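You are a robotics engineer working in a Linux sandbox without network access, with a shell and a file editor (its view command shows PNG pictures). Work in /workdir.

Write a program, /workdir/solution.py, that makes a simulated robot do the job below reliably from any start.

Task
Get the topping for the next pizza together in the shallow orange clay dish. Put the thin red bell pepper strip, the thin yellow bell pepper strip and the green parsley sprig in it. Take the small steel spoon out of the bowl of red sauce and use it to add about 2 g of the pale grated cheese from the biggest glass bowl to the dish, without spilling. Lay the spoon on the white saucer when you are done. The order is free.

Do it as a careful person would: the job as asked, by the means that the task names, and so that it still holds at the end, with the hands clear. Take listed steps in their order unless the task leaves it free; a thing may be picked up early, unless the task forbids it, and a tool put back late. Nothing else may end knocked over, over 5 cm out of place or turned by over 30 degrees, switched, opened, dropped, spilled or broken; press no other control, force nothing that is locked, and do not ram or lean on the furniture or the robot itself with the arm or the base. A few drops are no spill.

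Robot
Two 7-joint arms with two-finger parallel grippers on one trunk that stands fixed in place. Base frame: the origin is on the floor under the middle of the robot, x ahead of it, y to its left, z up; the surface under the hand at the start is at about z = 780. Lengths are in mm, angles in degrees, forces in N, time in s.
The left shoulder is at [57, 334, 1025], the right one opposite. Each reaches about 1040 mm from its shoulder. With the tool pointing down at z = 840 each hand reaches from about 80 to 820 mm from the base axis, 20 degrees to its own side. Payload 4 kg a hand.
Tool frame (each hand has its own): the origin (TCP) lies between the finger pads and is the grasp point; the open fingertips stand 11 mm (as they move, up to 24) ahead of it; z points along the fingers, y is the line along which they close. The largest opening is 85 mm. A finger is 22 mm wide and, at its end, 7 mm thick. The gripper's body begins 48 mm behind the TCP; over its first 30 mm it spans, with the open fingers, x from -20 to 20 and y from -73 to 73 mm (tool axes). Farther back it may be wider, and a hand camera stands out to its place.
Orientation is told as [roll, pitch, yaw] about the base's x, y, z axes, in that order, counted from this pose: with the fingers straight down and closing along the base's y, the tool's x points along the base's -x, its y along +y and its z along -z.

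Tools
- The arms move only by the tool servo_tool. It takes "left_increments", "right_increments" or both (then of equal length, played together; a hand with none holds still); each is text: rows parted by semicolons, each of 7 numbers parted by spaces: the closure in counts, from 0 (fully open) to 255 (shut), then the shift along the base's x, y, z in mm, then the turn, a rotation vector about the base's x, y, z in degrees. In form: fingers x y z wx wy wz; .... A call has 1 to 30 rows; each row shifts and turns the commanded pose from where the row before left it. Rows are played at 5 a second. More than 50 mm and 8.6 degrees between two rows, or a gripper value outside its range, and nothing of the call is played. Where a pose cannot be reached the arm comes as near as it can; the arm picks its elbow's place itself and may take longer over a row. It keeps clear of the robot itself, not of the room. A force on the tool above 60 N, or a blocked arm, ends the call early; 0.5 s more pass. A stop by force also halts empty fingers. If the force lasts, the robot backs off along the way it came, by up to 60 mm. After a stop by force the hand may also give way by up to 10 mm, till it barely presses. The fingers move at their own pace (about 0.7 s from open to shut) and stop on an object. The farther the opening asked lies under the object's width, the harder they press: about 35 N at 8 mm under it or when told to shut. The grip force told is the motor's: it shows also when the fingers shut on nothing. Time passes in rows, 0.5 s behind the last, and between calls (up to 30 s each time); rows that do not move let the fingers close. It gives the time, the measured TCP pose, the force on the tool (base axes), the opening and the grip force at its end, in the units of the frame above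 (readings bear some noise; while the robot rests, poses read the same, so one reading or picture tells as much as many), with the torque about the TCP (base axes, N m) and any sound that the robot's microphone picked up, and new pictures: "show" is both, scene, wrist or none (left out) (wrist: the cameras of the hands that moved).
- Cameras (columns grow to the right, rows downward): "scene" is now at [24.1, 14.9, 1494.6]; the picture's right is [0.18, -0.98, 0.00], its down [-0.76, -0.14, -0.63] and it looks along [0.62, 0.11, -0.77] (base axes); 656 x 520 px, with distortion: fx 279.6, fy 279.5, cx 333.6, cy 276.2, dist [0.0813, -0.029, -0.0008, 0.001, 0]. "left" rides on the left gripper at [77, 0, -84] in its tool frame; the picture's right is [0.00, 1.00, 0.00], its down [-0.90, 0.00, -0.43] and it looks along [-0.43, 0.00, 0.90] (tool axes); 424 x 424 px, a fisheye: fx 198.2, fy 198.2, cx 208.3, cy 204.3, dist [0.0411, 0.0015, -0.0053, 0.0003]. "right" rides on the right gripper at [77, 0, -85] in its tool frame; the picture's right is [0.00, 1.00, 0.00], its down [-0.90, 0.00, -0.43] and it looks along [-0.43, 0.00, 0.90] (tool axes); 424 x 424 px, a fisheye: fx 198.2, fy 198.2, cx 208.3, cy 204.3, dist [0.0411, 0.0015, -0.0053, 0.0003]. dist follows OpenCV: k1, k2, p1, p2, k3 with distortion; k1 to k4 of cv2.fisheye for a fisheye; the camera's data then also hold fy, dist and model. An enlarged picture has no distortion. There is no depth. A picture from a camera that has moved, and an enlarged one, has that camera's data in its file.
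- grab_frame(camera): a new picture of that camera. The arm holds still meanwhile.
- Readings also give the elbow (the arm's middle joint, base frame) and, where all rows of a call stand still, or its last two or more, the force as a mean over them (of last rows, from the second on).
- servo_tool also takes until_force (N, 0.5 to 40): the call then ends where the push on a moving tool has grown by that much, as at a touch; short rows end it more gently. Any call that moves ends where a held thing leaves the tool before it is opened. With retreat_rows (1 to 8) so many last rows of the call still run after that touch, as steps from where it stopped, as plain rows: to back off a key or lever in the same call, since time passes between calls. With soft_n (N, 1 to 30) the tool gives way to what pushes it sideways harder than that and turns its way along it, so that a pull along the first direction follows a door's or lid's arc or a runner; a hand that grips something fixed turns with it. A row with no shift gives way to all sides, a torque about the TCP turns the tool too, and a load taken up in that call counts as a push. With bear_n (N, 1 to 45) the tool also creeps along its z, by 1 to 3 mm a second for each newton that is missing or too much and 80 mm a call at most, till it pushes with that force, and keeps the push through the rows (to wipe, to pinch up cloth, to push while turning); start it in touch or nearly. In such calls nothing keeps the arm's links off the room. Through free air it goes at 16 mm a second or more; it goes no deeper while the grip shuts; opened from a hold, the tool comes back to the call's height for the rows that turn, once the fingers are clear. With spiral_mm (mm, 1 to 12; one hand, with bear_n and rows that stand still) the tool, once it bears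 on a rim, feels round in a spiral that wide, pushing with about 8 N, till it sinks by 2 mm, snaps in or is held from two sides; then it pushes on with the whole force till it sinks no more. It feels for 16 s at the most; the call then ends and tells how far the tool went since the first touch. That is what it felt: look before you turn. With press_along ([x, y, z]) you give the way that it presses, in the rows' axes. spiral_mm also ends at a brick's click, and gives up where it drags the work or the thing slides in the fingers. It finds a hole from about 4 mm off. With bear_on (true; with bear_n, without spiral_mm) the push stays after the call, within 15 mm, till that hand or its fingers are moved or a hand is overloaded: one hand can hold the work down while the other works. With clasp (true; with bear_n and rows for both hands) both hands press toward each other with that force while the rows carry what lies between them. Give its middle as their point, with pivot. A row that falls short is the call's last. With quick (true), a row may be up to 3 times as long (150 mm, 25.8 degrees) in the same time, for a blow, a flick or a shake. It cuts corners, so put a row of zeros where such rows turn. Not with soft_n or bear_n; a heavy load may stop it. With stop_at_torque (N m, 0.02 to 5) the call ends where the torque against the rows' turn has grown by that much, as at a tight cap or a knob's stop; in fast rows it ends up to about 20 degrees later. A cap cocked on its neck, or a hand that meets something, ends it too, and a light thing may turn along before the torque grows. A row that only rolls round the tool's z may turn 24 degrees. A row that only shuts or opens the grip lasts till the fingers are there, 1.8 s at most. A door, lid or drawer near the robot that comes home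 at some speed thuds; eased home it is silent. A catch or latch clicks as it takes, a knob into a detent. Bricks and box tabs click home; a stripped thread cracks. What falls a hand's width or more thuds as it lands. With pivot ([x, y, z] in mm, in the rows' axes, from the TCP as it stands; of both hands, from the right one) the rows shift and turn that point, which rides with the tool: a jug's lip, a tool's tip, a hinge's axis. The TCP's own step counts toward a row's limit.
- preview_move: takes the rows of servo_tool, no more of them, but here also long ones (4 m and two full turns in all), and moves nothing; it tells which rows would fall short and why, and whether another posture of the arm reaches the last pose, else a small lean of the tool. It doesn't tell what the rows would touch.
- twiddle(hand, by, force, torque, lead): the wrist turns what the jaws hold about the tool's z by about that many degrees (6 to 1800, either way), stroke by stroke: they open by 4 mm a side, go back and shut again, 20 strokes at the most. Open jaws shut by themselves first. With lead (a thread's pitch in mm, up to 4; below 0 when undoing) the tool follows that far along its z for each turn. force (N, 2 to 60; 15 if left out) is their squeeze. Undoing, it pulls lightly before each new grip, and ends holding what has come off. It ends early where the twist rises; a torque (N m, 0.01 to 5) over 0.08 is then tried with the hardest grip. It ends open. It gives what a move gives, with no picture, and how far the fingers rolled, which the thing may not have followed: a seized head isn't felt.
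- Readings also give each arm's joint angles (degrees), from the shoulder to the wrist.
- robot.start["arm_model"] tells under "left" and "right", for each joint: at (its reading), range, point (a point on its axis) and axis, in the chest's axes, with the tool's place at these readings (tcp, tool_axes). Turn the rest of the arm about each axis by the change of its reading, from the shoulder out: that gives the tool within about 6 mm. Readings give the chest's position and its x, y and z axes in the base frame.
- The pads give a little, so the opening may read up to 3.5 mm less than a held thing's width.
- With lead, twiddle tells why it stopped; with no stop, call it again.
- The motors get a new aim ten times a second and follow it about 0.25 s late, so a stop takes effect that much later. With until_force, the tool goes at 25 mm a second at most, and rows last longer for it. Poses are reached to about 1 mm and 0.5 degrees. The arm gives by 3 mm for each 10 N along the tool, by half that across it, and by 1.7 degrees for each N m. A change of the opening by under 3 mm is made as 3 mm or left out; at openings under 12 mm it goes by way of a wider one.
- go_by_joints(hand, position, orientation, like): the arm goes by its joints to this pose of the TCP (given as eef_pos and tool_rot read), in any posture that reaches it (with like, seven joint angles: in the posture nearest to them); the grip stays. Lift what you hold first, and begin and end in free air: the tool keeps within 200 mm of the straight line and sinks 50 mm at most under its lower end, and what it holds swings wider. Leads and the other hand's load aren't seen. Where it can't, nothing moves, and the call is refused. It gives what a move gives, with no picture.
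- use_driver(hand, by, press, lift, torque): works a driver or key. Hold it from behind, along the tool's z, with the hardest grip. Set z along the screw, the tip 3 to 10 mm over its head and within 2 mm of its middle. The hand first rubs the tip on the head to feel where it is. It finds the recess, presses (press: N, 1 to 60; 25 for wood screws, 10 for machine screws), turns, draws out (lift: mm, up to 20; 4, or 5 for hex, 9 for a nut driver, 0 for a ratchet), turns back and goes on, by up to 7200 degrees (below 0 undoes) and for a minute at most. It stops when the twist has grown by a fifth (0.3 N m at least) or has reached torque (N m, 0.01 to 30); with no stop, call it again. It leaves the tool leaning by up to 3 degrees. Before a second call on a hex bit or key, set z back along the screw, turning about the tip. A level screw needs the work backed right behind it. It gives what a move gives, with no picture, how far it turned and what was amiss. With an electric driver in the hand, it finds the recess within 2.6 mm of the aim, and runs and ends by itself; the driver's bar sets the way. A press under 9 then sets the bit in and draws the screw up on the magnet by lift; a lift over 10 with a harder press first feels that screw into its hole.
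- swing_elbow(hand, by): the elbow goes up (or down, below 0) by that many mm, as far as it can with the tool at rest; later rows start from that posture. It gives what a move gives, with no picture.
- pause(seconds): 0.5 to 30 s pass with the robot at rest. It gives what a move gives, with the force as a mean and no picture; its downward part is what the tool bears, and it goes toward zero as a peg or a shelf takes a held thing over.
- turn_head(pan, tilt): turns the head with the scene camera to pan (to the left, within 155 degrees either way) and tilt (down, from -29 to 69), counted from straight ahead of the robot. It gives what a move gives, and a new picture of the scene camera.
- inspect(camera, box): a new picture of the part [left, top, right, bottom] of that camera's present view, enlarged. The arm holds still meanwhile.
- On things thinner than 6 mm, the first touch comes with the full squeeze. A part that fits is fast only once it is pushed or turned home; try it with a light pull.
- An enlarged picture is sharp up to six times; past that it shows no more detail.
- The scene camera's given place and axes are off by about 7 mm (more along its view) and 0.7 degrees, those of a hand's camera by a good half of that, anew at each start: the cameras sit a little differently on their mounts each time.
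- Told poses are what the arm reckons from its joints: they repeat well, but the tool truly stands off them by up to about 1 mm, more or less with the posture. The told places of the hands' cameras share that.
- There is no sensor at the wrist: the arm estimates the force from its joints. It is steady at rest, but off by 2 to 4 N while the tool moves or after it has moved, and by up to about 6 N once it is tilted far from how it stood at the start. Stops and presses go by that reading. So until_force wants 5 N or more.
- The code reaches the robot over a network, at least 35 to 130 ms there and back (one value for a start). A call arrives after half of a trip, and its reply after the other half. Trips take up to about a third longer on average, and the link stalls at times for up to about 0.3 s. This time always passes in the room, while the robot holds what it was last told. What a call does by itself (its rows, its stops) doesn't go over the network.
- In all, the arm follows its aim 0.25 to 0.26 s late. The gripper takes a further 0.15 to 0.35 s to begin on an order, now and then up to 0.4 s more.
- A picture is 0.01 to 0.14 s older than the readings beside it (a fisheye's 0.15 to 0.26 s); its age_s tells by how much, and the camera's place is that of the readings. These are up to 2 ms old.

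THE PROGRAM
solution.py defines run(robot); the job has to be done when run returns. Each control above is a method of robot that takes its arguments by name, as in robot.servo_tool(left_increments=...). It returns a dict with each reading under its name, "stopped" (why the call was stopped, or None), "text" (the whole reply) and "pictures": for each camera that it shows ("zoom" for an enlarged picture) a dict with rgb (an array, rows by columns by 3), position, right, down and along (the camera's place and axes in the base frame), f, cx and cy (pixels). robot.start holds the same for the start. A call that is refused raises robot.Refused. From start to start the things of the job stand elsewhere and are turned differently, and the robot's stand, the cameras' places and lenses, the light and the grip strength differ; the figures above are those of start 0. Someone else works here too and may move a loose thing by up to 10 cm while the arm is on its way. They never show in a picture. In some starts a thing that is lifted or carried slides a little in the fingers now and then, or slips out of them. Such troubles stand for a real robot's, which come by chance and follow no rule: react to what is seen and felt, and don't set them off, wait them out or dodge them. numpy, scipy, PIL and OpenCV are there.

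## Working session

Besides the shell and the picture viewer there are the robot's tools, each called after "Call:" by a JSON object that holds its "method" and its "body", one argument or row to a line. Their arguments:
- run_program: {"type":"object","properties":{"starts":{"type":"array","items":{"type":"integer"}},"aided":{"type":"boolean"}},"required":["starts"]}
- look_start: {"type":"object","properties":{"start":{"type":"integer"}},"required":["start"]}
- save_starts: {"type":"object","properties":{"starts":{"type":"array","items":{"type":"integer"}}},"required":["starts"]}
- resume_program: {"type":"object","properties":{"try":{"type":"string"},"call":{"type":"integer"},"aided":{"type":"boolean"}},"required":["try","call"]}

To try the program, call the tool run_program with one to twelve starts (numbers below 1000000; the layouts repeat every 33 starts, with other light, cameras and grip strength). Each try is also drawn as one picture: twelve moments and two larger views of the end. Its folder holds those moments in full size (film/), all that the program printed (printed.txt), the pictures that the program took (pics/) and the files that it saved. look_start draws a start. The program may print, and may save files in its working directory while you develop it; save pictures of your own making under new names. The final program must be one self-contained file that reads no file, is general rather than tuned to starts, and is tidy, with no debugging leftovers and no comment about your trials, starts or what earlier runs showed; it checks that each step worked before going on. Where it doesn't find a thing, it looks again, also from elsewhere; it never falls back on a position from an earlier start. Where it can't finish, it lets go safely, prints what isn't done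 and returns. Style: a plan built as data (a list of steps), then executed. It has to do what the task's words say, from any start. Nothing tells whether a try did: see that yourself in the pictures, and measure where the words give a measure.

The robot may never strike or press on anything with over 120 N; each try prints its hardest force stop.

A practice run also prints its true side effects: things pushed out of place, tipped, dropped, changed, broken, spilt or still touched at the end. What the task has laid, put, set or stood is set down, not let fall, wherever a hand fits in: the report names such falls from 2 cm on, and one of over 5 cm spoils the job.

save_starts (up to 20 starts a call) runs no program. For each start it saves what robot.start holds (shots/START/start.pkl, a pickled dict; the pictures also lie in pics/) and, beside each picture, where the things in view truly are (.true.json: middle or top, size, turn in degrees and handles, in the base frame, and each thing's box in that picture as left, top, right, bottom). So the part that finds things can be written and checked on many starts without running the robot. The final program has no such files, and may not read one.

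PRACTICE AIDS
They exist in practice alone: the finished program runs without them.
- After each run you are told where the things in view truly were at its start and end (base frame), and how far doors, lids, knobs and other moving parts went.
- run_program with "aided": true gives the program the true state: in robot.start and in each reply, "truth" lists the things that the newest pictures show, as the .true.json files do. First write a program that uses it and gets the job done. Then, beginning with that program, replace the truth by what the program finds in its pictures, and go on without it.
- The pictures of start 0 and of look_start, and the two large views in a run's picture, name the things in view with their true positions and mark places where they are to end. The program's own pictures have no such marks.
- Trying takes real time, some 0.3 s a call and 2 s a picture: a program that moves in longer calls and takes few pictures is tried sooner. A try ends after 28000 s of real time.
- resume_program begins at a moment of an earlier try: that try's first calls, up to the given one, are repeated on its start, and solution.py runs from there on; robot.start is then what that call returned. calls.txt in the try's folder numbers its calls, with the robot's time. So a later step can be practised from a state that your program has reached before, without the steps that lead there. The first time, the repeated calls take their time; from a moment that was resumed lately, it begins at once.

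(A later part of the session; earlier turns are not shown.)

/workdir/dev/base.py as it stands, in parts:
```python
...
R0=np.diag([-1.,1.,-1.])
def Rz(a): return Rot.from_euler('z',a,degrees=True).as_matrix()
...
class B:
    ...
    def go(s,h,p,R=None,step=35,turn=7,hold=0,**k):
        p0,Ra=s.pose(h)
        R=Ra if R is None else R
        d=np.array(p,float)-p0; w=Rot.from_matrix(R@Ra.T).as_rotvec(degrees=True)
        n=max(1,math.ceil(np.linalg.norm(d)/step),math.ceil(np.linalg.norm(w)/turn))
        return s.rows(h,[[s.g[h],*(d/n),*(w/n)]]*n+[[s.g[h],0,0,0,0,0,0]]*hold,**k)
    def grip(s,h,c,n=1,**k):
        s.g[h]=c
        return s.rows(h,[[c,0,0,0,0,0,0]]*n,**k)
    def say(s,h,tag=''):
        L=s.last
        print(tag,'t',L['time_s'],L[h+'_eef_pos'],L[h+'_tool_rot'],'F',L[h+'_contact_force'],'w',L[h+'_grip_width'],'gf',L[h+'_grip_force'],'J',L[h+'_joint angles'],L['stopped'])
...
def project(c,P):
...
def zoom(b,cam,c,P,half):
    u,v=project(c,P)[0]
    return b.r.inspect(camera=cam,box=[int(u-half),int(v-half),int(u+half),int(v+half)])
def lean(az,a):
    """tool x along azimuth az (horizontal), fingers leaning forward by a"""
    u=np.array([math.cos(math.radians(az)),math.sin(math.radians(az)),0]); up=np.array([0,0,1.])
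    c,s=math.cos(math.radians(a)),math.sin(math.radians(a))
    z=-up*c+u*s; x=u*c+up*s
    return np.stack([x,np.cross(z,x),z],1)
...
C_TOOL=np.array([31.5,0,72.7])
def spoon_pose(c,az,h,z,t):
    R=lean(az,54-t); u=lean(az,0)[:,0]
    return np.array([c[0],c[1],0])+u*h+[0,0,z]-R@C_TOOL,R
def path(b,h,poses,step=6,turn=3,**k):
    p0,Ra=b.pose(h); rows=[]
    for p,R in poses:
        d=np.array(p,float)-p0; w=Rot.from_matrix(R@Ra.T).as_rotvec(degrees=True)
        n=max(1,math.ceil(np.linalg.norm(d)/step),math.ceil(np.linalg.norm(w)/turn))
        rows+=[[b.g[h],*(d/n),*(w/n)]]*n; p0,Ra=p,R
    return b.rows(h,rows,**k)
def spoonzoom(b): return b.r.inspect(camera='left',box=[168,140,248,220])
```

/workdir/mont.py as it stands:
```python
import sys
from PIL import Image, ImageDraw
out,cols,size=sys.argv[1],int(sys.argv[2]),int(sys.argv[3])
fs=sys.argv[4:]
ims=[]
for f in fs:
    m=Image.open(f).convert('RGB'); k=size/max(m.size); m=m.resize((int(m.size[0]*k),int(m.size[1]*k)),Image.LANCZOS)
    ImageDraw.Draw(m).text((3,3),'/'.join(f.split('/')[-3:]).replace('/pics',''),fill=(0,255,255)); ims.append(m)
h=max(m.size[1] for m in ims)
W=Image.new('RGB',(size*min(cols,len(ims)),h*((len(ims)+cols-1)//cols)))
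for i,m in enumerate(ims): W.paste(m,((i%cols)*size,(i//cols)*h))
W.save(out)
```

View /tmp/m.png

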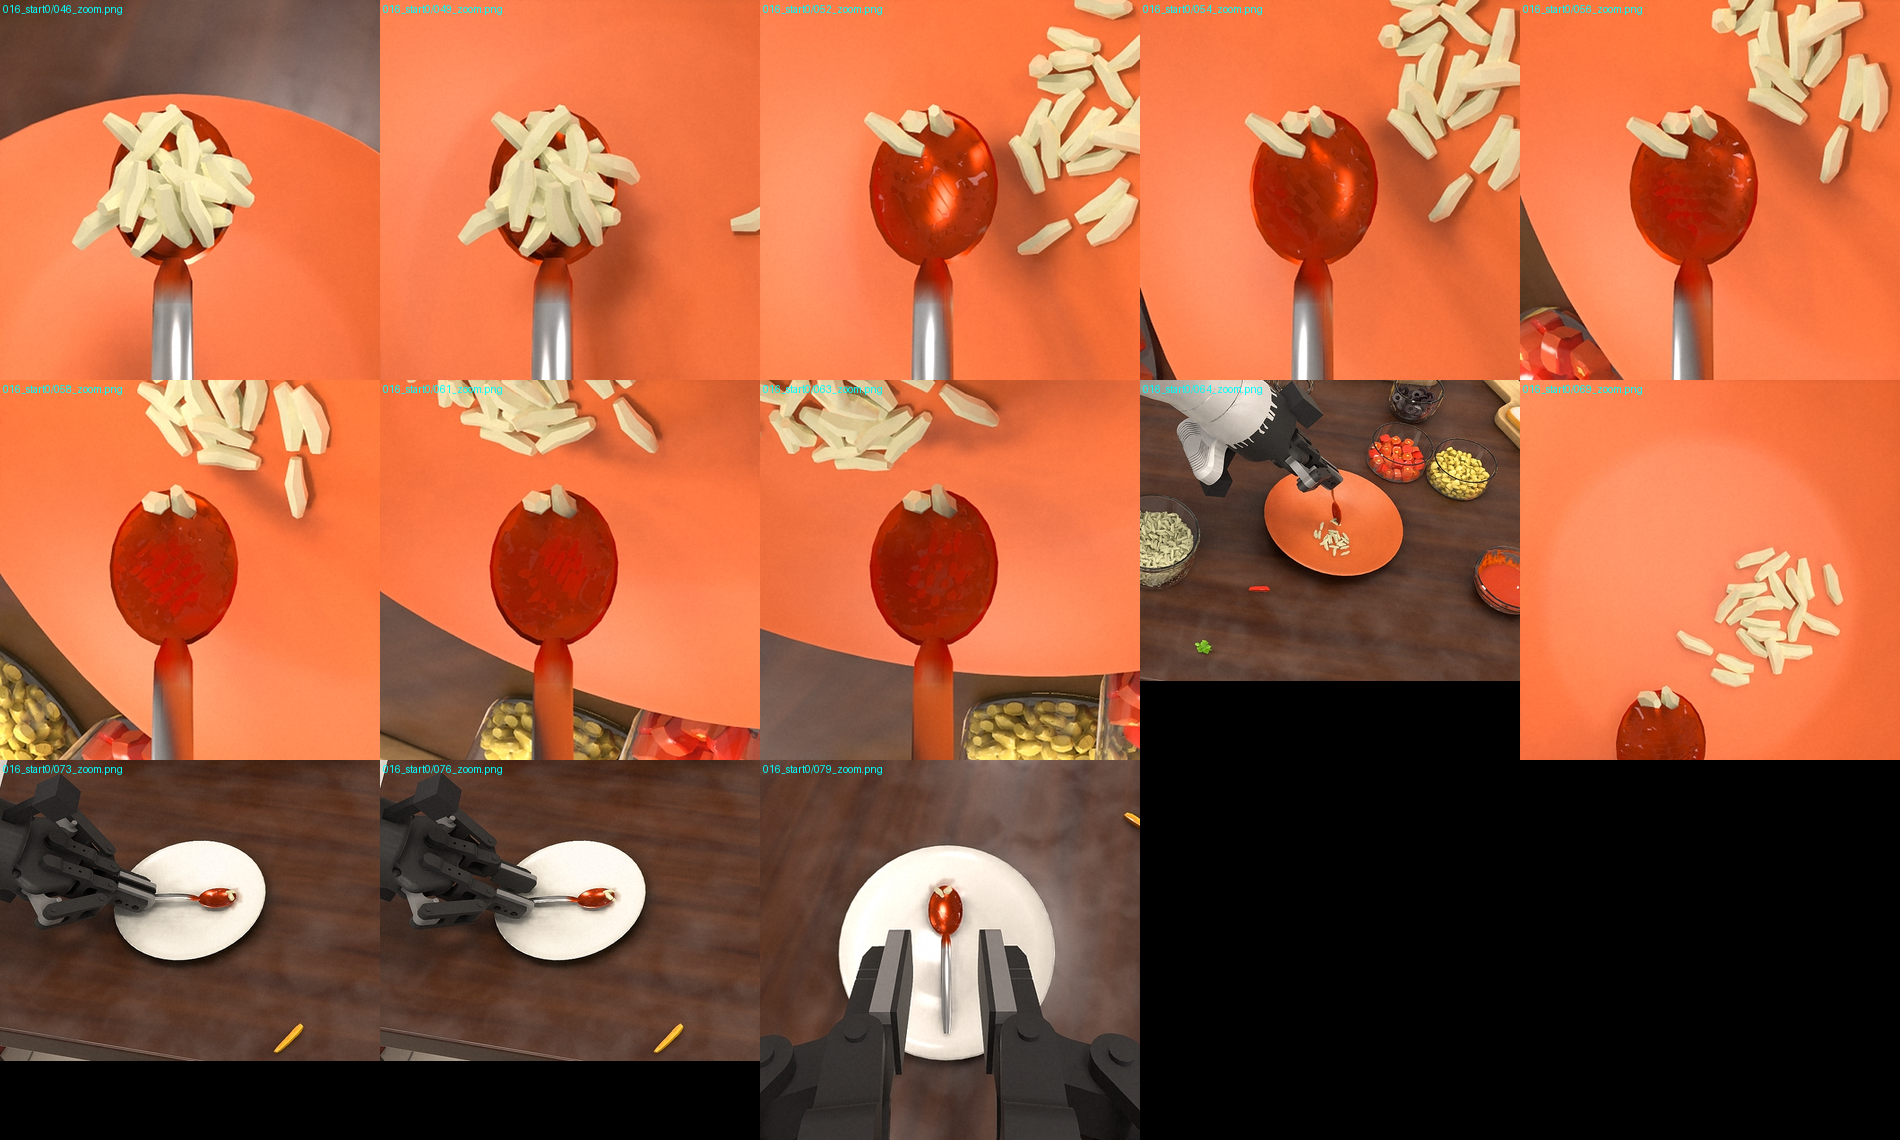

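```bash
cd /workdir
cat > /tmp/marg.py <<'EOF'
import sys; sys.path.insert(0,'dev')
from base import *
def margins(ws):
    ws=np.array(ws,float); out=[]
    for a,b in zip(ws[:-1],ws[1:]):
        for s in np.linspace(0,1,8):
            h,z,t=a+(b-a)*s
            p,R=spoon_pose([0,0],0,h,z,t)
            pts=[(x,y,zz) for x in(-11,11) for y in(-10,10) for zz in np.arange(-14,25,2)]+[(x,y,zz) for x in (-18,18) for y in (-20,20) for zz in np.arange(-30,-10,2)]
            P=p+np.array(pts)@R.T
            r=np.hypot(P[:,0],P[:,1]); d=np.hypot(r-54,np.maximum(P[:,2]-833,0))-1.5
            tip=p+R@[41.4,0,85.8]
            out.append((d.min(),52-np.hypot(*tip[:2]),P[:,2].min(),tip[2]))
    return np.array(out).min(0).round(1)
print(margins([(-18,880,50),(-15,815,50),(-8,806,42),(5,803,32),(18,804,24),(24,810,16),(25,820,8),(25,835,0),(20,870,0)]))
for zc in (804,807,810):
  for L in (12,24):
    for te in (22,30):
      h1=20
      print(zc,L,te,margins([(h1-L-8,860,45),(h1-L-8,zc+14,45),(h1-L,zc+3,42),(h1-L/2,zc,34),(h1,zc+1,te+4),(h1+3,zc+10,te),(h1+3,830,14),(h1+3,848,0)]))
EOF
python3 /tmp/marg.py
cat > dev/e14.py <<'EOF'
def rollpose(c,az,z,t,phi):
    R=lean(az,54-t)@Rz(phi)
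    return np.array([c[0],c[1],z])-R@C_TOOL,R
def cnt(w): return int(round(255*(1-w/85)))
def run(robot):
    b=B(robot); rng=np.random.default_rng(int(abs(robot.start['left_eef_pos'][0]*1000+robot.start['right_eef_pos'][1]*10)))
    T={}
    def upd(r):
        for t in r.get('truth') or []:
            if 'centre' in t:
                n=t['name']+(str(int(t['size'][0])) if 'strip' in t['name'] else '')
                if n in T and np.linalg.norm(np.array(t['centre'])-T[n]['centre'])>3 and n!='small spoon': print('MOVED',n,T[n]['centre'],t['centre'],r.get('time_s'))
                T[n]=t
        return r
    upd(robot.start)
    b.go('right',[420,-520,1050],R0); b.go('left',[420,520,1050],R0)
    r=upd(robot.turn_head(pan=0,tilt=55)); b.last=r; c=r['pictures']['scene']
    for y in (330,0,-330):
        u,v=project(c,[520,y,780])[0]
        robot.inspect(camera='scene',box=[int(u-90),int(v-72),int(u+90),int(v+72)])
    az=-54; u=lean(az,0)[:,0]; R=lean(az,30)
    b.g['left']=cnt(50)
    s=T['saucer']['centre']
    b.go('left',[s[0]-30,s[1],900],R0); r=upd(b.grip('left',cnt(50),show='wrist')); b.say('left','cal')
    robot.inspect(camera='left',box=[138,160,278,300])
    b.g['left']=cnt(28)
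    b.go('left',[450,0,1000],Rz(63)@R0)
    for k in range(2):
        sb=np.array(T['pizza sauce bowl']['centre'][:2]+[0]); end=sb+[-36.4,50.9,830.7]
        tip=end+16*u+[0,0,-10.7]; tcp=tip-24*R[:,2]
        r=upd(b.go('left',tcp-(110,50)[k]*R[:,2],R,show='wrist')); b.say('left','look')
        zoom(b,'left',r['pictures']['left'],end+40*u+[0,0,-20],(50,65)[k])
    sb=np.array(T['pizza sauce bowl']['centre'][:2]+[0]); end=sb+[-36.4,50.9,830.7]
    tip=end+16*u+[0,0,-10.7]; tcp=tip-24*R[:,2]
    b.go('left',tcp-20*R[:,2],R,step=10)
    b.go('left',tcp,R,step=5,until_force=8); b.grip('left',255); b.say('left','grip')
    b.go('left',tcp+[0,0,25],R,step=5); r=upd(b.go('left',tcp+[0,0,80],R,step=10,show='wrist')); b.say('left','lift'); spoonzoom(b)
    az=-75
    spots=[(x,y) for x in (330,400) for y in range(-120,281,80)]
    spots=[q for q in spots if all(np.linalg.norm(np.array(q)-t['centre'][:2])>40+t['size'][0]/2 for t in T.values() if 'size' in t)]
    for k,q in enumerate(spots[:7]):
        if b.last['left_grip_width']<3: print('LOST'); return
        c=T['grated cheese bowl']['centre']
        r=upd(b.go('left',*spoon_pose(c,az,-50,900,45),show='wrist')); c=T['grated cheese bowl']['centre']
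        zc=rng.choice([804,807,810]); L=rng.choice([12,24]); te=rng.choice([22,30]); h1=20
        b.go('left',*spoon_pose(c,az,h1-L-8,850,45))
        path(b,'left',[spoon_pose(c,az,*w) for w in [(h1-L-8,zc+14,45),(h1-L,zc+3,42),(h1-L/2,zc,34),(h1,zc+1,te+4),(h1+3,zc+10,te),(h1+3,830,14),(h1+3,848,0),(25,885,0)]])
        print('SCOOP',k,zc,L,te); b.say('left'); spoonzoom(b)
        path(b,'left',[rollpose(q,az,880,0,0),rollpose(q,az,815,5,0)],step=15)
        path(b,'left',[rollpose(q,az,812,10,p) for p in range(10,91,10)]+[rollpose(q,az,870,10,40)],step=12,turn=6)
        r=upd(b.go('left',*spoon_pose(q,az,-55,880,45),show='wrist'))
        zoom(b,'left',r['pictures']['left'],[*q,782],45)
EOF
cat dev/base.py dev/e14.py > solution.py
```

```text
[ -1.1  10.6 822.2 794.6]
804 12 22 [  7.2  12.6 828.  795.1]
804 12 30 [  8.9  12.6 835.2 795.1]
804 24 22 [  3.4  12.6 828.  795.1]
804 24 30 [  3.4  12.6 835.2 795.1]
807 12 22 [  8.6  12.6 831.  798.1]
807 12 30 [ 10.   12.6 838.2 798.1]
807 24 22 [  5.3  12.6 831.  798.1]
807 24 30 [  5.3  12.6 838.2 798.1]
810 12 22 [ 10.   12.6 834.  801.1]
810 12 30 [ 11.6  12.6 840.  801.1]
810 24 22 [  7.6  12.6 834.  801.1]
810 24 30 [  7.8  12.6 840.  801.1]
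```

Call:
{"method": "run_program", "body": {
  "starts": [1,2,3,4,5,6],
  "aided": true
}}

```text
start 1: the program ran to its end; ended at 116 s after 67 calls; force stops 0; side effects: spilled 4 ml or g; sauce spoon is still touched; something was spilt; picture: runs/017_start1/film.png
truly, at the start (base frame, mm): bell pepper strip middle [427.0, 167.0, 782.0], turned -54.0 degrees; clay dish middle [590.0, -90.0, 793.0], turned -90.0 degrees; parsley sprig middle [376.0, -378.0, 784.0], turned 85.0 degrees; small spoon middle [518.0, -274.0, 806.0], turned 126.0 degrees; grated cheese bowl middle [543.0, 85.0, 807.0], turned 29.0 degrees; saucer top [593.0, 351.0, 784.0], turned -158.0 degrees; pizza sauce bowl middle [530.0, -290.0, 799.0], turned 90.0 degrees; saucer middle [593.0, 351.0, 788.0], turned -158.0 degrees; chilli flake bowl middle [773.0, 68.0, 795.0], turned -90.0 degrees; sweetcorn bowl middle [705.0, -256.0, 799.0], turned -90.0 degrees; diced tomato bowl middle [721.0, -178.0, 799.0], turned -90.0 degrees
truly, at the end (base frame, mm): bell pepper strip middle [427.0, 167.0, 782.0], turned -54.0 degrees; clay dish middle [590.0, -90.0, 793.0], turned -90.0 degrees; parsley sprig middle [376.0, -378.0, 784.0], turned 85.0 degrees; small spoon middle [316.0, 271.0, 902.0], turned 106.0 degrees; grated cheese bowl middle [543.0, 85.0, 807.0], turned 29.0 degrees; saucer top [593.0, 351.0, 784.0], turned -158.0 degrees; saucer middle [593.0, 351.0, 788.0], turned -158.0 degrees; pizza sauce bowl middle [530.0, -290.0, 799.0], turned 90.0 degrees; bread slice middle [776.0, -426.0, 813.0]
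cal t 11.3 [563.1, 351.5, 899.4] [0.0, 0.0, 0.0] F [0.3, 1.5, -0.5] w 50.3 gf 0.1 J [-36.3, 51.7, -66.2, 86.0, 48.2, 74.1, 144.8] None
MOVED bread slice [776.0, -426.0, 813.0] [794.0, -408.0, 800.0] 16.6
look t 16.6 [463.8, -197.6, 936.2] [-0.1, 30.0, 126.2] F [1.2, 1.2, 0.5] w 28.5 gf 0.0 J [37.0, 37.9, -25.4, 85.8, 30.0, 31.5, -21.6] None
MOVED bread slice [794.0, -408.0, 800.0] [776.0, -426.0, 813.0] 17.6
MOVED bread slice [776.0, -426.0, 813.0] [794.0, -408.0, 800.0] 17.6
look t 17.6 [481.1, -223.3, 884.2] [-0.2, 30.2, 125.5] F [1.8, 0.7, 0.4] w 28.5 gf 0.2 J [39.8, 44.8, -22.0, 82.6, 32.2, 27.2, -22.6] None
grip t 21.7 [495.3, -243.0, 840.9] [0.0, 30.1, 126.2] F [1.2, 2.5, -0.7] w 6.2 gf 35.4 J [41.9, 50.7, -19.6, 78.6, 33.0, 25.0, -23.5] None
MOVED bread slice [794.0, -408.0, 800.0] [776.0, -426.0, 813.0] 25.0
MOVED bread slice [776.0, -426.0, 813.0] [794.0, -408.0, 800.0] 25.0
lift t 25.0 [495.4, -241.8, 920.3] [-0.4, 29.7, 126.0] F [3.6, -0.6, -0.5] w 6.2 gf 35.0 J [39.8, 45.5, -24.4, 73.8, 29.5, 36.0, -18.8] None
MOVED bread slice [794.0, -408.0, 800.0] [776.0, -426.0, 813.0] 28.0
SCOOP 0 804 12 22
 t 36.6 [529.8, 134.7, 903.7] [-0.4, 54.0, 104.7] F [3.5, 0.5, -1.6] w 6.2 gf 34.9 J [-48.1, 64.9, -72.7, 112.3, 22.2, 19.8, 59.0] None
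SCOOP 1 807 12 22
 t 61.7 [530.3, 136.4, 902.8] [0.4, 53.7, 105.6] F [1.9, 0.6, -1.3] w 6.2 gf 35.1 J [-17.8, 38.6, -15.6, 113.1, -71.1, 46.3, 140.3] None
SCOOP 2 804 12 30
 t 82.4 [529.3, 135.1, 902.6] [0.2, 54.4, 105.0] F [0.0, 0.9, -1.8] w 6.2 gf 34.8 J [-40.8, 51.5, -52.8, 112.4, -38.9, 24.0, 115.4] None
SCOOP 3 810 12 22
 t 96.2 [529.3, 128.1, 906.2] [0.0, 9.0, 105.6] F [1.5, -1.0, 0.3] w 6.2 gf 34.4 J [-12.4, 88.4, -121.5, 90.6, -91.4, -112.6, 175.4] None
SCOOP 4 810 12 22
 t 108.4 [529.7, 127.8, 912.4] [-0.2, 9.1, 105.4] F [2.1, 0.4, -1.1] w 2.7 gf 30.5 J [-10.5, 90.1, -125.7, 90.4, -88.9, -116.7, 175.3] None
LOST

start 2: the program ran to its end; ended at 166 s after 87 calls; force stops 0; side effects: spilled 4 ml or g; sauce spoon is still touched; something was spilt; picture: runs/017_start2/film.png
truly, at the start (base frame, mm): bell pepper strip middle [546.0, 175.0, 782.0], turned -69.0 degrees; clay dish middle [576.0, -133.0, 793.0], turned 1.0 degrees; bell pepper strip middle [368.0, -265.0, 782.0], turned 72.0 degrees; parsley sprig middle [390.0, -73.0, 784.0], turned 133.0 degrees; small spoon middle [518.0, -324.0, 806.0], turned 126.0 degrees; grated cheese bowl middle [604.0, 85.0, 807.0], turned -84.0 degrees; saucer top [548.0, 376.0, 784.0], turned 111.0 degrees; pizza sauce bowl middle [530.0, -340.0, 799.0], turned 90.0 degrees; sweetcorn bowl middle [705.0, -306.0, 799.0], turned -90.0 degrees; diced tomato bowl middle [721.0, -228.0, 799.0], turned -90.0 degrees; saucer middle [548.0, 376.0, 788.0], turned 111.0 degrees
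truly, at the end (base frame, mm): bell pepper strip middle [546.0, 175.0, 782.0], turned -69.0 degrees; clay dish middle [576.0, -133.0, 793.0], turned 1.0 degrees; bell pepper strip middle [368.0, -265.0, 782.0], turned 72.0 degrees; parsley sprig middle [390.0, -73.0, 784.0], turned 133.0 degrees; small spoon middle [381.0, -48.0, 900.0], turned 105.0 degrees; grated cheese bowl middle [604.0, 85.0, 807.0], turned -84.0 degrees; saucer top [548.0, 376.0, 784.0], turned 111.0 degrees; pizza sauce bowl middle [530.0, -340.0, 799.0], turned 90.0 degrees; chilli flake bowl middle [773.0, 18.0, 795.0], turned -90.0 degrees; diced tomato bowl middle [721.0, -228.0, 799.0], turned -90.0 degrees; bread slice middle [776.0, -476.0, 813.0]; sweetcorn bowl middle [705.0, -306.0, 799.0], turned -90.0 degrees
cal t 9.5 [518.2, 375.6, 899.7] [0.0, -0.1, 0.0] F [-0.1, 1.0, -0.9] w 50.4 gf 0.2 J [-43.9, 48.3, -68.4, 95.1, 47.5, 70.5, 144.7] None
MOVED bread slice [776.0, -476.0, 813.0] [794.0, -458.0, 800.0] 15.6
look t 15.6 [463.6, -247.4, 936.4] [-0.2, 30.2, 125.9] F [-0.1, 0.6, 1.4] w 28.5 gf 0.0 J [42.5, 42.3, -23.5, 76.8, 29.6, 35.6, -22.2] None
MOVED bread slice [794.0, -458.0, 800.0] [776.0, -476.0, 813.0] 17.0
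MOVED bread slice [776.0, -476.0, 813.0] [794.0, -458.0, 800.0] 17.0
look t 17.0 [480.1, -272.7, 883.3] [0.0, 30.0, 125.9] F [-0.6, 0.3, -0.2] w 28.5 gf 0.1 J [43.6, 49.8, -23.3, 72.5, 33.5, 33.3, -24.2] None
grip t 21.5 [495.6, -292.7, 840.9] [-0.3, 30.2, 126.2] F [-0.7, 1.1, 1.2] w 6.4 gf 38.1 J [45.5, 55.6, -20.9, 68.1, 34.4, 31.2, -24.8] None
MOVED bread slice [794.0, -458.0, 800.0] [776.0, -476.0, 813.0] 24.9
MOVED bread slice [776.0, -476.0, 813.0] [794.0, -458.0, 800.0] 24.9
lift t 24.9 [496.9, -292.0, 921.6] [0.0, 29.9, 125.9] F [0.0, 0.7, 1.1] w 6.4 gf 37.7 J [43.7, 50.9, -25.3, 62.7, 30.7, 41.7, -19.3] None
SCOOP 0 810 12 30
 t 37.8 [592.1, 135.6, 902.8] [0.4, 54.0, 105.4] F [-0.3, -0.2, 0.2] w 6.4 gf 37.9 J [-43.2, 67.4, -71.1, 99.7, 18.2, 27.3, 63.8] None
MOVED bread slice [794.0, -458.0, 800.0] [776.0, -476.0, 813.0] 55.1
SCOOP 1 804 24 30
 t 67.4 [591.0, 135.8, 902.8] [0.0, 54.1, 104.8] F [0.5, -0.1, 1.3] w 6.4 gf 38.0 J [-2.5, 42.1, 5.3, 101.5, -75.0, 59.9, 136.5] None
SCOOP 2 810 12 30
 t 90.2 [592.0, 135.1, 902.6] [-0.1, 53.7, 104.7] F [0.2, 0.8, 0.0] w 6.4 gf 37.6 J [-29.5, 49.2, -38.4, 100.1, -45.8, 35.5, 117.8] None
SCOOP 3 810 12 22
 t 105.4 [519.3, 169.8, 954.5] [0.2, 25.7, 106.5] F [0.2, 1.2, -1.5] w 6.4 gf 38.0 J [-18.7, 96.8, -142.7, 100.8, -90.0, -117.3, 175.4] None
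SCOOP 4 810 12 22
 t 121.4 [510.3, 183.1, 993.0] [0.4, 28.5, 106.3] F [-0.7, 0.9, -0.7] w 6.4 gf 38.1 J [-23.7, 91.7, -141.9, 99.9, -96.8, -112.9, 175.5] None
SCOOP 5 810 12 22
 t 136.1 [503.5, 203.1, 950.2] [0.8, 30.0, 107.5] F [0.7, 1.1, 0.2] w 6.4 gf 37.9 J [-24.0, 100.7, -146.8, 106.2, -92.5, -117.4, 175.3] None
SCOOP 6 810 12 30
 t 151.7 [487.6, 227.7, 936.1] [0.8, 30.2, 107.8] F [-0.5, -0.1, 0.3] w 6.4 gf 37.5 J [-27.9, 102.9, -147.0, 110.2, -94.6, -117.5, 175.1] None

start 3: the program ran to its end; ended at 158 s after 85 calls; force stops 0; side effects: spilled 5 ml or g; sauce spoon is still touched; something was spilt; picture: runs/017_start3/film.png
truly, at the start (base frame, mm): bell pepper strip middle [384.0, -79.0, 782.0], turned -46.0 degrees; clay dish middle [540.0, -140.0, 793.0], turned -90.0 degrees; bell pepper strip middle [390.0, -300.0, 782.0], turned -91.0 degrees; parsley sprig middle [409.0, -398.0, 784.0], turned 177.0 degrees; small spoon middle [468.0, -324.0, 806.0], turned 126.0 degrees; grated cheese bowl middle [462.0, 107.0, 807.0], turned -136.0 degrees; saucer top [502.0, 292.0, 784.0], turned -155.0 degrees; pizza sauce bowl middle [480.0, -340.0, 799.0], turned 90.0 degrees; sweetcorn bowl middle [655.0, -306.0, 799.0], turned -90.0 degrees; diced tomato bowl middle [671.0, -228.0, 799.0], turned -90.0 degrees; saucer middle [502.0, 292.0, 788.0], turned -155.0 degrees; bread slice middle [726.0, -476.0, 813.0]; olive bowl middle [778.0, -255.0, 803.0], turned -90.0 degrees; chilli flake bowl middle [723.0, 18.0, 795.0], turned -90.0 degrees; bread slice middle [744.0, -458.0, 800.0]; serving board middle [764.0, -444.0, 788.0], turned -61.0 degrees
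truly, at the end (base frame, mm): bell pepper strip middle [384.0, -79.0, 782.0], turned -46.0 degrees; clay dish middle [540.0, -140.0, 793.0], turned -90.0 degrees; bell pepper strip middle [390.0, -300.0, 782.0], turned -91.0 degrees; parsley sprig middle [409.0, -398.0, 784.0], turned 177.0 degrees; small spoon middle [387.0, 273.0, 900.0], turned 107.0 degrees; grated cheese bowl middle [462.0, 107.0, 807.0], turned -136.0 degrees; saucer top [502.0, 292.0, 784.0], turned -155.0 degrees; saucer middle [502.0, 292.0, 788.0], turned -155.0 degrees; pizza sauce bowl middle [480.0, -340.0, 799.0], turned 90.0 degrees; bread slice middle [726.0, -476.0, 813.0]; sweetcorn bowl middle [655.0, -306.0, 799.0], turned -90.0 degrees; bread slice middle [744.0, -458.0, 800.0]; serving board middle [764.0, -444.0, 788.0], turned -61.0 degrees; pan support middle [803.0, 366.0, 883.0], turned -90.0 degrees
MOVED bread slice [726.0, -476.0, 813.0] [744.0, -458.0, 800.0] 92.6
SCOOP 3 804 12 30
 t 101.9 [445.6, 151.8, 904.7] [0.1, 46.4, 105.9] F [-0.2, 0.0, -0.6] w 6.4 gf 44.3 J [-37.9, 108.7, -131.5, 126.3, -91.3, -88.2, 172.1] None
MOVED bread slice [744.0, -458.0, 800.0] [726.0, -476.0, 813.0] 107.5
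MOVED bread slice [726.0, -476.0, 813.0] [744.0, -458.0, 800.0] 107.5
MOVED bread slice [744.0, -458.0, 800.0] [726.0, -476.0, 813.0] 108.9
MOVED bread slice [726.0, -476.0, 813.0] [744.0, -458.0, 800.0] 108.9
SCOOP 4 804 24 30
 t 118.2 [446.1, 152.0, 904.8] [0.4, 46.9, 106.6] F [0.0, 1.6, -1.3] w 6.4 gf 44.4 J [-38.1, 109.1, -131.6, 126.6, -91.0, -88.0, 171.8] None
STOPPED stopped in row 10 (left hand): the arm was blocked (upper arm on something outside); the commanded pose is now the measured one
STOPPED stopped in row 2 (left hand): the arm was blocked (upper arm on something outside); the commanded pose is now the measured one
MOVED bread slice [744.0, -458.0, 800.0] [726.0, -476.0, 813.0] 124.2
MOVED bread slice [726.0, -476.0, 813.0] [744.0, -458.0, 800.0] 124.2
MOVED bread slice [744.0, -458.0, 800.0] [726.0, -476.0, 813.0] 126.6
MOVED bread slice [726.0, -476.0, 813.0] [744.0, -458.0, 800.0] 126.6
SCOOP 5 804 24 30
 t 136.4 [446.1, 151.5, 903.6] [0.3, 46.1, 106.1] F [-0.5, 0.0, -0.5] w 6.4 gf 44.2 J [-37.4, 108.9, -131.9, 126.1, -91.2, -88.9, 172.0] None
STOPPED stopped in row 7 (left hand): the arm was blocked (upper arm on something outside); the commanded pose is now the measured one
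STOPPED stopped in row 2 (left hand): the arm was blocked (upper arm on something outside); the commanded pose is now the measured one
MOVED bread slice [744.0, -458.0, 800.0] [726.0, -476.0, 813.0] 141.3
MOVED bread slice [726.0, -476.0, 813.0] [744.0, -458.0, 800.0] 141.3
MOVED bread slice [744.0, -458.0, 800.0] [726.0, -476.0, 813.0] 143.3
MOVED bread slice [726.0, -476.0, 813.0] [744.0, -458.0, 800.0] 143.3
SCOOP 6 804 12 30
 t 152.8 [447.1, 152.1, 903.9] [0.6, 46.9, 106.6] F [-0.9, -0.1, -2.1] w 6.4 gf 43.8 J [-38.7, 108.4, -130.4, 126.2, -91.3, -86.7, 172.3] None
STOPPED stopped in row 5 (left hand): the arm was blocked (upper arm on something outside); the commanded pose is now the measured one
STOPPED stopped in row 2 (left hand): the arm was blocked (upper arm on something outside); the commanded pose is now the measured one
MOVED bread slice [744.0, -458.0, 800.0] [726.0, -476.0, 813.0] 157.7
MOVED bread slice [726.0, -476.0, 813.0] [744.0, -458.0, 800.0] 157.7

start 4: the program ran to its end; ended at 72 s after 39 calls; force stops 0; side effects: sauce spoon is still touched; something was spilt; picture: runs/017_start4/film.png
truly, at the start (base frame, mm): clay dish middle [640.0, -140.0, 793.0], turned -90.0 degrees; bell pepper strip middle [440.0, -44.0, 782.0], turned 68.0 degrees; parsley sprig middle [513.0, -439.0, 784.0], turned 106.0 degrees; small spoon middle [568.0, -324.0, 806.0], turned 126.0 degrees; grated cheese bowl middle [579.0, 46.0, 807.0], turned -93.0 degrees; saucer top [535.0, 317.0, 784.0], turned -4.0 degrees; pizza sauce bowl middle [580.0, -340.0, 799.0], turned 90.0 degrees; sweetcorn bowl middle [755.0, -306.0, 799.0], turned -90.0 degrees; saucer middle [535.0, 317.0, 788.0], turned -4.0 degrees; diced tomato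 bowl middle [771.0, -228.0, 799.0], turned -90.0 degrees; bread slice middle [826.0, -476.0, 813.0]; bread slice middle [844.0, -458.0, 800.0]; serving board middle [864.0, -444.0, 788.0], turned -61.0 degrees; olive bowl middle [878.0, -255.0, 803.0], turned -90.0 degrees
truly, at the end (base frame, mm): clay dish middle [640.0, -140.0, 793.0], turned -90.0 degrees; bell pepper strip middle [440.0, -44.0, 782.0], turned 68.0 degrees; parsley sprig middle [513.0, -439.0, 784.0], turned 106.0 degrees; small spoon middle [316.0, 30.0, 900.0], turned 107.0 degrees; grated cheese bowl middle [579.0, 46.0, 807.0], turned -93.0 degrees; saucer top [535.0, 317.0, 784.0], turned -4.0 degrees; pizza sauce bowl middle [580.0, -340.0, 799.0], turned 90.0 degrees; saucer middle [535.0, 317.0, 788.0], turned -4.0 degrees
MOVED bread slice [826.0, -476.0, 813.0] [844.0, -458.0, 800.0] 0.0
cal t 11.2 [504.2, 318.2, 900.0] [-0.1, 0.0, -0.1] F [0.2, 0.7, 1.1] w 50.4 gf 0.1 J [-37.8, 46.0, -67.7, 98.2, 45.7, 68.3, 137.7] None
MOVED bread slice [844.0, -458.0, 800.0] [826.0, -476.0, 813.0] 16.3
MOVED bread slice [826.0, -476.0, 813.0] [844.0, -458.0, 800.0] 16.3
look t 16.3 [514.4, -247.6, 936.4] [-0.3, 30.2, 126.1] F [0.8, 0.5, -0.2] w 28.4 gf 0.1 J [39.0, 46.4, -25.0, 69.0, 27.8, 39.2, -15.5] None
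MOVED bread slice [844.0, -458.0, 800.0] [826.0, -476.0, 813.0] 17.3
MOVED bread slice [826.0, -476.0, 813.0] [844.0, -458.0, 800.0] 17.3
look t 17.3 [530.9, -272.3, 884.2] [-0.3, 30.0, 125.9] F [0.7, -0.5, -0.8] w 28.4 gf 0.0 J [41.0, 53.4, -23.1, 64.3, 28.8, 36.7, -15.4] None
grip t 21.4 [546.6, -292.0, 840.5] [0.0, 30.5, 126.0] F [0.3, 1.0, -0.6] w 6.4 gf 31.9 J [42.1, 59.4, -22.1, 59.7, 29.3, 34.5, -14.8] None
MOVED bread slice [844.0, -458.0, 800.0] [826.0, -476.0, 813.0] 24.9
MOVED bread slice [826.0, -476.0, 813.0] [844.0, -458.0, 800.0] 24.9
lift t 24.9 [546.1, -292.4, 920.2] [0.2, 29.8, 125.9] F [0.4, -0.4, -2.2] w 6.4 gf 31.9 J [41.3, 55.5, -26.3, 53.2, 28.0, 46.1, -11.7] None
SCOOP 0 804 24 30
 t 37.2 [566.6, 96.5, 902.1] [0.2, 53.8, 105.1] F [1.4, 0.0, -2.1] w 6.4 gf 31.5 J [-39.9, 64.9, -70.0, 105.3, 20.0, 20.1, 58.5] None
SCOOP 1 804 24 22
 t 62.9 [565.5, 96.3, 904.0] [0.3, 53.8, 105.5] F [2.5, -0.1, -1.5] w 2.8 gf 27.6 J [-12.0, 41.0, -16.2, 106.7, -71.5, 43.8, 134.6] None
LOST

start 5: the program ran to its end; ended at 157 s after 85 calls; force stops 0; side effects: spilled 5 ml or g; sauce spoon is still touched; something was spilt; picture: runs/017_start5/film.png
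truly, at the start (base frame, mm): clay dish middle [528.0, -110.0, 793.0], turned -91.0 degrees; bell pepper strip middle [363.0, -85.0, 782.0], turned 178.0 degrees; parsley sprig middle [320.0, -266.0, 784.0], turned -150.0 degrees; small spoon middle [468.0, -274.0, 806.0], turned 126.0 degrees; grated cheese bowl middle [546.0, 86.0, 807.0], turned 39.0 degrees; saucer top [408.0, 289.0, 784.0], turned 77.0 degrees; pizza sauce bowl middle [480.0, -290.0, 799.0], turned 90.0 degrees; sweetcorn bowl middle [655.0, -256.0, 799.0], turned -90.0 degrees; diced tomato bowl middle [671.0, -178.0, 799.0], turned -90.0 degrees; saucer middle [408.0, 289.0, 788.0], turned 77.0 degrees; bread slice middle [726.0, -426.0, 813.0]; olive bowl middle [778.0, -205.0, 803.0], turned -90.0 degrees; bread slice middle [744.0, -408.0, 800.0]; serving board middle [764.0, -394.0, 788.0], turned -61.0 degrees; chilli flake bowl middle [723.0, 68.0, 795.0], turned -90.0 degrees
truly, at the end (base frame, mm): bell pepper strip middle [535.0, 193.0, 782.0], turned 24.0 degrees; clay dish middle [528.0, -110.0, 793.0], turned -91.0 degrees; bell pepper strip middle [363.0, -85.0, 782.0], turned 178.0 degrees; parsley sprig middle [320.0, -266.0, 784.0], turned -150.0 degrees; small spoon middle [381.0, 190.0, 901.0], turned 105.0 degrees; grated cheese bowl middle [546.0, 86.0, 807.0], turned 39.0 degrees; saucer top [408.0, 289.0, 784.0], turned 77.0 degrees; saucer middle [408.0, 289.0, 788.0], turned 77.0 degrees; pizza sauce bowl middle [480.0, -290.0, 799.0], turned 90.0 degrees; bread slice middle [726.0, -426.0, 813.0]; chilli flake bowl middle [723.0, 68.0, 795.0], turned -90.0 degrees; bread slice middle [744.0, -408.0, 800.0]; serving board middle [764.0, -394.0, 788.0], turned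 -61.0 degrees; sweetcorn bowl middle [655.0, -256.0, 799.0], turned -90.0 degrees
ce [726.0, -426.0, 813.0] [744.0, -408.0, 800.0] 26.8
lift t 26.8 [445.3, -242.7, 921.1] [-0.4, 30.2, 125.5] F [-0.9, 0.5, -1.5] w 6.4 gf 26.6 J [46.0, 40.8, -18.4, 81.4, 26.8, 31.1, -22.2] None
MOVED bread slice [744.0, -408.0, 800.0] [726.0, -426.0, 813.0] 30.1
SCOOP 0 804 24 22
 t 38.9 [533.1, 135.6, 903.8] [-0.1, 53.8, 104.8] F [0.2, -0.1, -2.3] w 6.4 gf 27.1 J [-47.5, 63.8, -71.2, 111.3, 16.9, 20.4, 63.9] None
MOVED bread slice [726.0, -426.0, 813.0] [744.0, -408.0, 800.0] 48.6
MOVED bread slice [744.0, -408.0, 800.0] [726.0, -426.0, 813.0] 51.2
SCOOP 1 804 12 22
 t 56.0 [528.5, 136.6, 943.6] [0.1, 9.0, 105.8] F [0.3, 0.6, -1.7] w 6.4 gf 27.3 J [-11.1, 86.6, -127.0, 88.1, -92.0, -118.1, 175.5] None
MOVED bread slice [726.0, -426.0, 813.0] [744.0, -408.0, 800.0] 65.4
MOVED bread slice [744.0, -408.0, 800.0] [726.0, -426.0, 813.0] 67.9
SCOOP 2 810 12 30
 t 72.3 [527.1, 137.4, 953.3] [-0.2, 9.1, 106.0] F [-1.0, 0.4, 0.5] w 6.4 gf 26.9 J [-11.2, 85.3, -127.1, 87.7, -93.0, -118.1, 175.2] None
MOVED bread slice [726.0, -426.0, 813.0] [744.0, -408.0, 800.0] 80.1
MOVED bread slice [744.0, -408.0, 800.0] [726.0, -426.0, 813.0] 82.4
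SCOOP 3 810 12 22
 t 86.4 [526.8, 138.1, 941.8] [-0.2, 9.1, 105.9] F [-1.1, 0.3, -1.6] w 6.4 gf 26.9 J [-11.5, 86.7, -126.8, 89.0, -92.2, -117.8, 175.1] None
STOPPED stopped in row 18 (left hand): the arm was blocked; the commanded pose is now the measured one
STOPPED stopped in row 2 (left hand): the arm was blocked (upper arm on something outside); the commanded pose is now the measured one
MOVED bread slice [726.0, -426.0, 813.0] [744.0, -408.0, 800.0] 93.5
MOVED bread slice [744.0, -408.0, 800.0] [726.0, -426.0, 813.0] 95.9
SCOOP 4 804 24 22
 t 100.4 [525.4, 147.9, 938.5] [0.3, 8.8, 106.2] F [-1.0, 0.4, -1.6] w 6.4 gf 27.7 J [-12.7, 87.1, -126.8, 89.6, -92.8, -117.9, 175.1] None
MOVED bread slice [726.0, -426.0, 813.0] [744.0, -408.0, 800.0] 113.8
MOVED bread slice [744.0, -408.0, 800.0] [726.0, -426.0, 813.0] 115.8
SCOOP 5 807 12 30
 t 124.6 [532.7, 136.2, 902.8] [0.5, 54.3, 105.3] F [0.9, -0.6, -0.5] w 6.4 gf 27.8 J [-24.9, 41.2, -26.0, 112.3, -65.9, 40.8, 137.1] None
MOVED bread slice [726.0, -426.0, 813.0] [744.0, -408.0, 800.0] 133.0
MOVED bread slice [744.0, -408.0, 800.0] [726.0, -426.0, 813.0] 134.8
SCOOP 6 804 24 30
 t 144.1 [533.2, 136.2, 903.8] [0.2, 54.0, 105.3] F [0.4, -0.3, -1.0] w 6.4 gf 26.6 J [33.0, 53.7, 63.7, 114.5, -94.4, 99.4, 146.5] None
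MOVED bread slice [726.0, -426.0, 813.0] [744.0, -408.0, 800.0] 156.6

start 6: the program ran to its end; ended at 97 s after 49 calls; force stops 0; side effects: sauce spoon is still touched; something was spilt; picture: runs/017_start6/film.png
truly, at the start (base frame, mm): bell pepper strip middle [412.0, 222.0, 782.0], turned 74.0 degrees; clay dish middle [473.0, -159.0, 793.0], turned 18.0 degrees; bell pepper strip middle [399.0, 124.0, 782.0], turned -156.0 degrees; parsley sprig middle [379.0, -381.0, 784.0], turned 146.0 degrees; small spoon middle [518.0, -324.0, 806.0], turned 126.0 degrees; grated cheese bowl middle [593.0, 35.0, 807.0], turned 43.0 degrees; saucer top [570.0, 236.0, 784.0], turned 135.0 degrees; pizza sauce bowl middle [530.0, -340.0, 799.0], turned 90.0 degrees; saucer middle [570.0, 236.0, 788.0], turned 135.0 degrees; sweetcorn bowl middle [705.0, -306.0, 799.0], turned -90.0 degrees; diced tomato bowl middle [721.0, -228.0, 799.0], turned -90.0 degrees; olive bowl middle [828.0, -255.0, 803.0], turned -90.0 degrees; chilli flake bowl middle [773.0, 18.0, 795.0], turned -90.0 degrees; bread slice middle [776.0, -476.0, 813.0]; pizza seasoning bowl middle [830.0, -85.0, 795.0], turned -90.0 degrees
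truly, at the end (base frame, mm): bell pepper strip middle [412.0, 222.0, 782.0], turned 74.0 degrees; clay dish middle [473.0, -159.0, 793.0], turned 18.0 degrees; bell pepper strip middle [399.0, 124.0, 782.0], turned -156.0 degrees; parsley sprig middle [379.0, -381.0, 784.0], turned 146.0 degrees; small spoon middle [313.0, 113.0, 900.0], turned 107.0 degrees; grated cheese bowl middle [593.0, 35.0, 807.0], turned 43.0 degrees; saucer top [570.0, 236.0, 784.0], turned 135.0 degrees; saucer middle [570.0, 236.0, 788.0], turned 135.0 degrees; pizza sauce bowl middle [530.0, -340.0, 799.0], turned 90.0 degrees; bread slice middle [776.0, -476.0, 813.0]; sweetcorn bowl middle [705.0, -306.0, 799.0], turned -90.0 degrees
cal t 14.4 [538.7, 236.7, 899.2] [0.1, 0.0, -0.1] F [-0.5, -1.6, 0.2] w 50.4 gf 0.1 J [-23.1, 48.3, -63.0, 89.4, 44.9, 70.7, 132.3] None
MOVED bread slice [776.0, -476.0, 813.0] [794.0, -458.0, 800.0] 19.9
look t 19.9 [463.9, -248.2, 936.9] [-0.1, 29.7, 125.9] F [1.9, 0.1, -0.1] w 28.3 gf 0.2 J [43.2, 42.3, -22.3, 75.9, 27.3, 36.4, -20.3] None
MOVED bread slice [794.0, -458.0, 800.0] [776.0, -476.0, 813.0] 21.3
MOVED bread slice [776.0, -476.0, 813.0] [794.0, -458.0, 800.0] 21.3
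look t 21.3 [480.5, -272.1, 883.5] [-0.2, 29.9, 126.1] F [1.2, -1.5, -0.4] w 28.3 gf 0.0 J [45.5, 49.1, -19.4, 72.5, 28.9, 32.5, -21.6] None
grip t 25.4 [496.1, -292.3, 840.9] [-0.1, 30.0, 126.1] F [0.2, 0.3, 0.0] w 6.5 gf 28.5 J [46.6, 55.2, -18.2, 67.8, 29.5, 30.8, -21.2] None
MOVED bread slice [794.0, -458.0, 800.0] [776.0, -476.0, 813.0] 28.9
MOVED bread slice [776.0, -476.0, 813.0] [794.0, -458.0, 800.0] 28.9
lift t 28.9 [495.4, -291.9, 920.2] [0.2, 29.9, 125.9] F [0.8, -0.5, 0.3] w 6.5 gf 28.1 J [44.5, 50.5, -23.5, 63.1, 28.4, 41.0, -18.1] None
SCOOP 0 810 12 22
 t 41.1 [579.0, 85.8, 903.0] [0.0, 54.2, 104.9] F [2.3, -0.2, -1.7] w 6.5 gf 28.5 J [-37.7, 65.2, -69.1, 102.9, 17.9, 20.2, 60.2] None
MOVED bread slice [794.0, -458.0, 800.0] [776.0, -476.0, 813.0] 55.1
SCOOP 1 810 12 22
 t 66.3 [579.6, 85.6, 902.8] [0.3, 54.1, 105.3] F [1.2, -0.2, -0.9] w 6.5 gf 27.3 J [-32.9, 56.3, -55.8, 103.1, -23.5, 21.1, 96.4] None
SCOOP 2 804 12 30
 t 87.8 [580.1, 84.6, 901.9] [0.3, 54.1, 105.2] F [1.0, -0.4, -0.9] w 2.9 gf 23.8 J [-27.3, 50.8, -44.3, 103.0, -46.2, 26.8, 115.6] None
LOST
```

```bash
cd /workdir; ls runs/017_start4/pics | grep png | tr '\n' ' '; python3 mont.py /tmp/m.png 6 320 $(ls runs/017_start4/pics/*zoom.png | tail -6) $(ls runs/017_start6/pics/*zoom.png | tail -6) $(ls runs/017_start1/pics/*zoom.png | tail -12); grep -v bread runs/017_start3/printed.txt | head -20
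```

```text
000_left.png 000_right.png 000_scene.png 004_scene.png 005_zoom.png 006_zoom.png 007_zoom.png 009_left.png 010_zoom.png 013_left.png 014_zoom.png 015_left.png 016_zoom.png 022_left.png 023_zoom.png 024_left.png 030_zoom.png 035_left.png 036_zoom.png 037_left.png 043_zoom.png 048_left.png 049_zoom.png cal t 10.7 [471.5, 291.5, 899.6] [0.1, -0.1, 0.0] F [-0.1, 0.5, -0.3] w 50.4 gf 0.2 J [-36.2, 42.0, -67.3, 104.2, 43.4, 64.3, 133.3] None
look t 15.9 [413.1, -247.3, 935.8] [-0.1, 30.0, 126.2] F [0.3, 1.4, -0.7] w 28.3 gf 0.0 J [48.8, 38.3, -18.9, 83.1, 28.8, 32.7, -27.6] None
look t 17.0 [430.9, -272.2, 883.7] [-0.2, 30.1, 125.9] F [0.8, 0.3, 0.2] w 28.3 gf 0.0 J [50.7, 45.4, -16.2, 79.5, 30.5, 29.0, -28.5] None
grip t 21.2 [446.6, -292.1, 841.2] [0.2, 29.8, 125.7] F [-0.5, 0.8, 3.1] w 6.4 gf 43.4 J [50.8, 51.7, -15.7, 75.0, 30.9, 27.3, -27.3] None
lift t 24.6 [445.4, -292.3, 921.0] [-0.2, 30.2, 126.0] F [-1.0, -0.2, -1.1] w 6.4 gf 43.8 J [49.0, 46.3, -20.5, 70.9, 30.0, 37.3, -25.3] None
SCOOP 0 807 12 30
 t 37.3 [449.9, 157.4, 903.3] [0.5, 54.0, 105.4] F [-0.5, -0.1, -1.0] w 6.4 gf 43.7 J [-57.1, 61.6, -73.6, 126.0, 18.6, 14.2, 63.0] None
SCOOP 1 807 24 30
 t 64.3 [449.0, 158.3, 903.3] [-0.1, 54.1, 104.8] F [1.1, -0.8, -1.3] w 6.4 gf 44.7 J [-3.1, 32.5, 12.5, 128.2, -80.2, 62.3, 157.2] None
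SCOOP 2 807 12 22
 t 83.8 [446.1, 152.3, 904.0] [0.3, 46.2, 106.1] F [-1.3, 0.2, -1.7] w 6.4 gf 43.6 J [-37.0, 109.3, -132.7, 126.1, -91.1, -89.7, 172.0] None
SCOOP 3 804 12 30
 t 101.9 [445.6, 151.8, 904.7] [0.1, 46.4, 105.9] F [-0.2, 0.0, -0.6] w 6.4 gf 44.3 J [-37.9, 108.7, -131.5, 126.3, -91.3, -88.2, 172.1] None
SCOOP 4 804 24 30
 t 118.2 [446.1, 152.0, 904.8] [0.4, 46.9, 106.6] F [0.0, 1.6, -1.3] w 6.4 gf 44.4 J [-38.1, 109.1, -131.6, 126.6, -91.0, -88.0, 171.8] None
STOPPED stopped in row 10 (left hand): the arm was blocked (upper arm on something outside); the commanded pose is now the measured one
STOPPED stopped in row 2 (left hand): the arm was blocked (upper arm on something outside); the commanded pose is now the measured one
SCOOP 5 804 24 30
 t 136.4 [446.1, 151.5, 903.6] [0.3, 46.1, 106.1] F [-0.5, 0.0, -0.5] w 6.4 gf 44.2 J [-37.4, 108.9, -131.9, 126.1, -91.2, -88.9, 172.0] None
STOPPED stopped in row 7 (left hand): the arm was blocked (upper arm on something outside); the commanded pose is now the measured one
```

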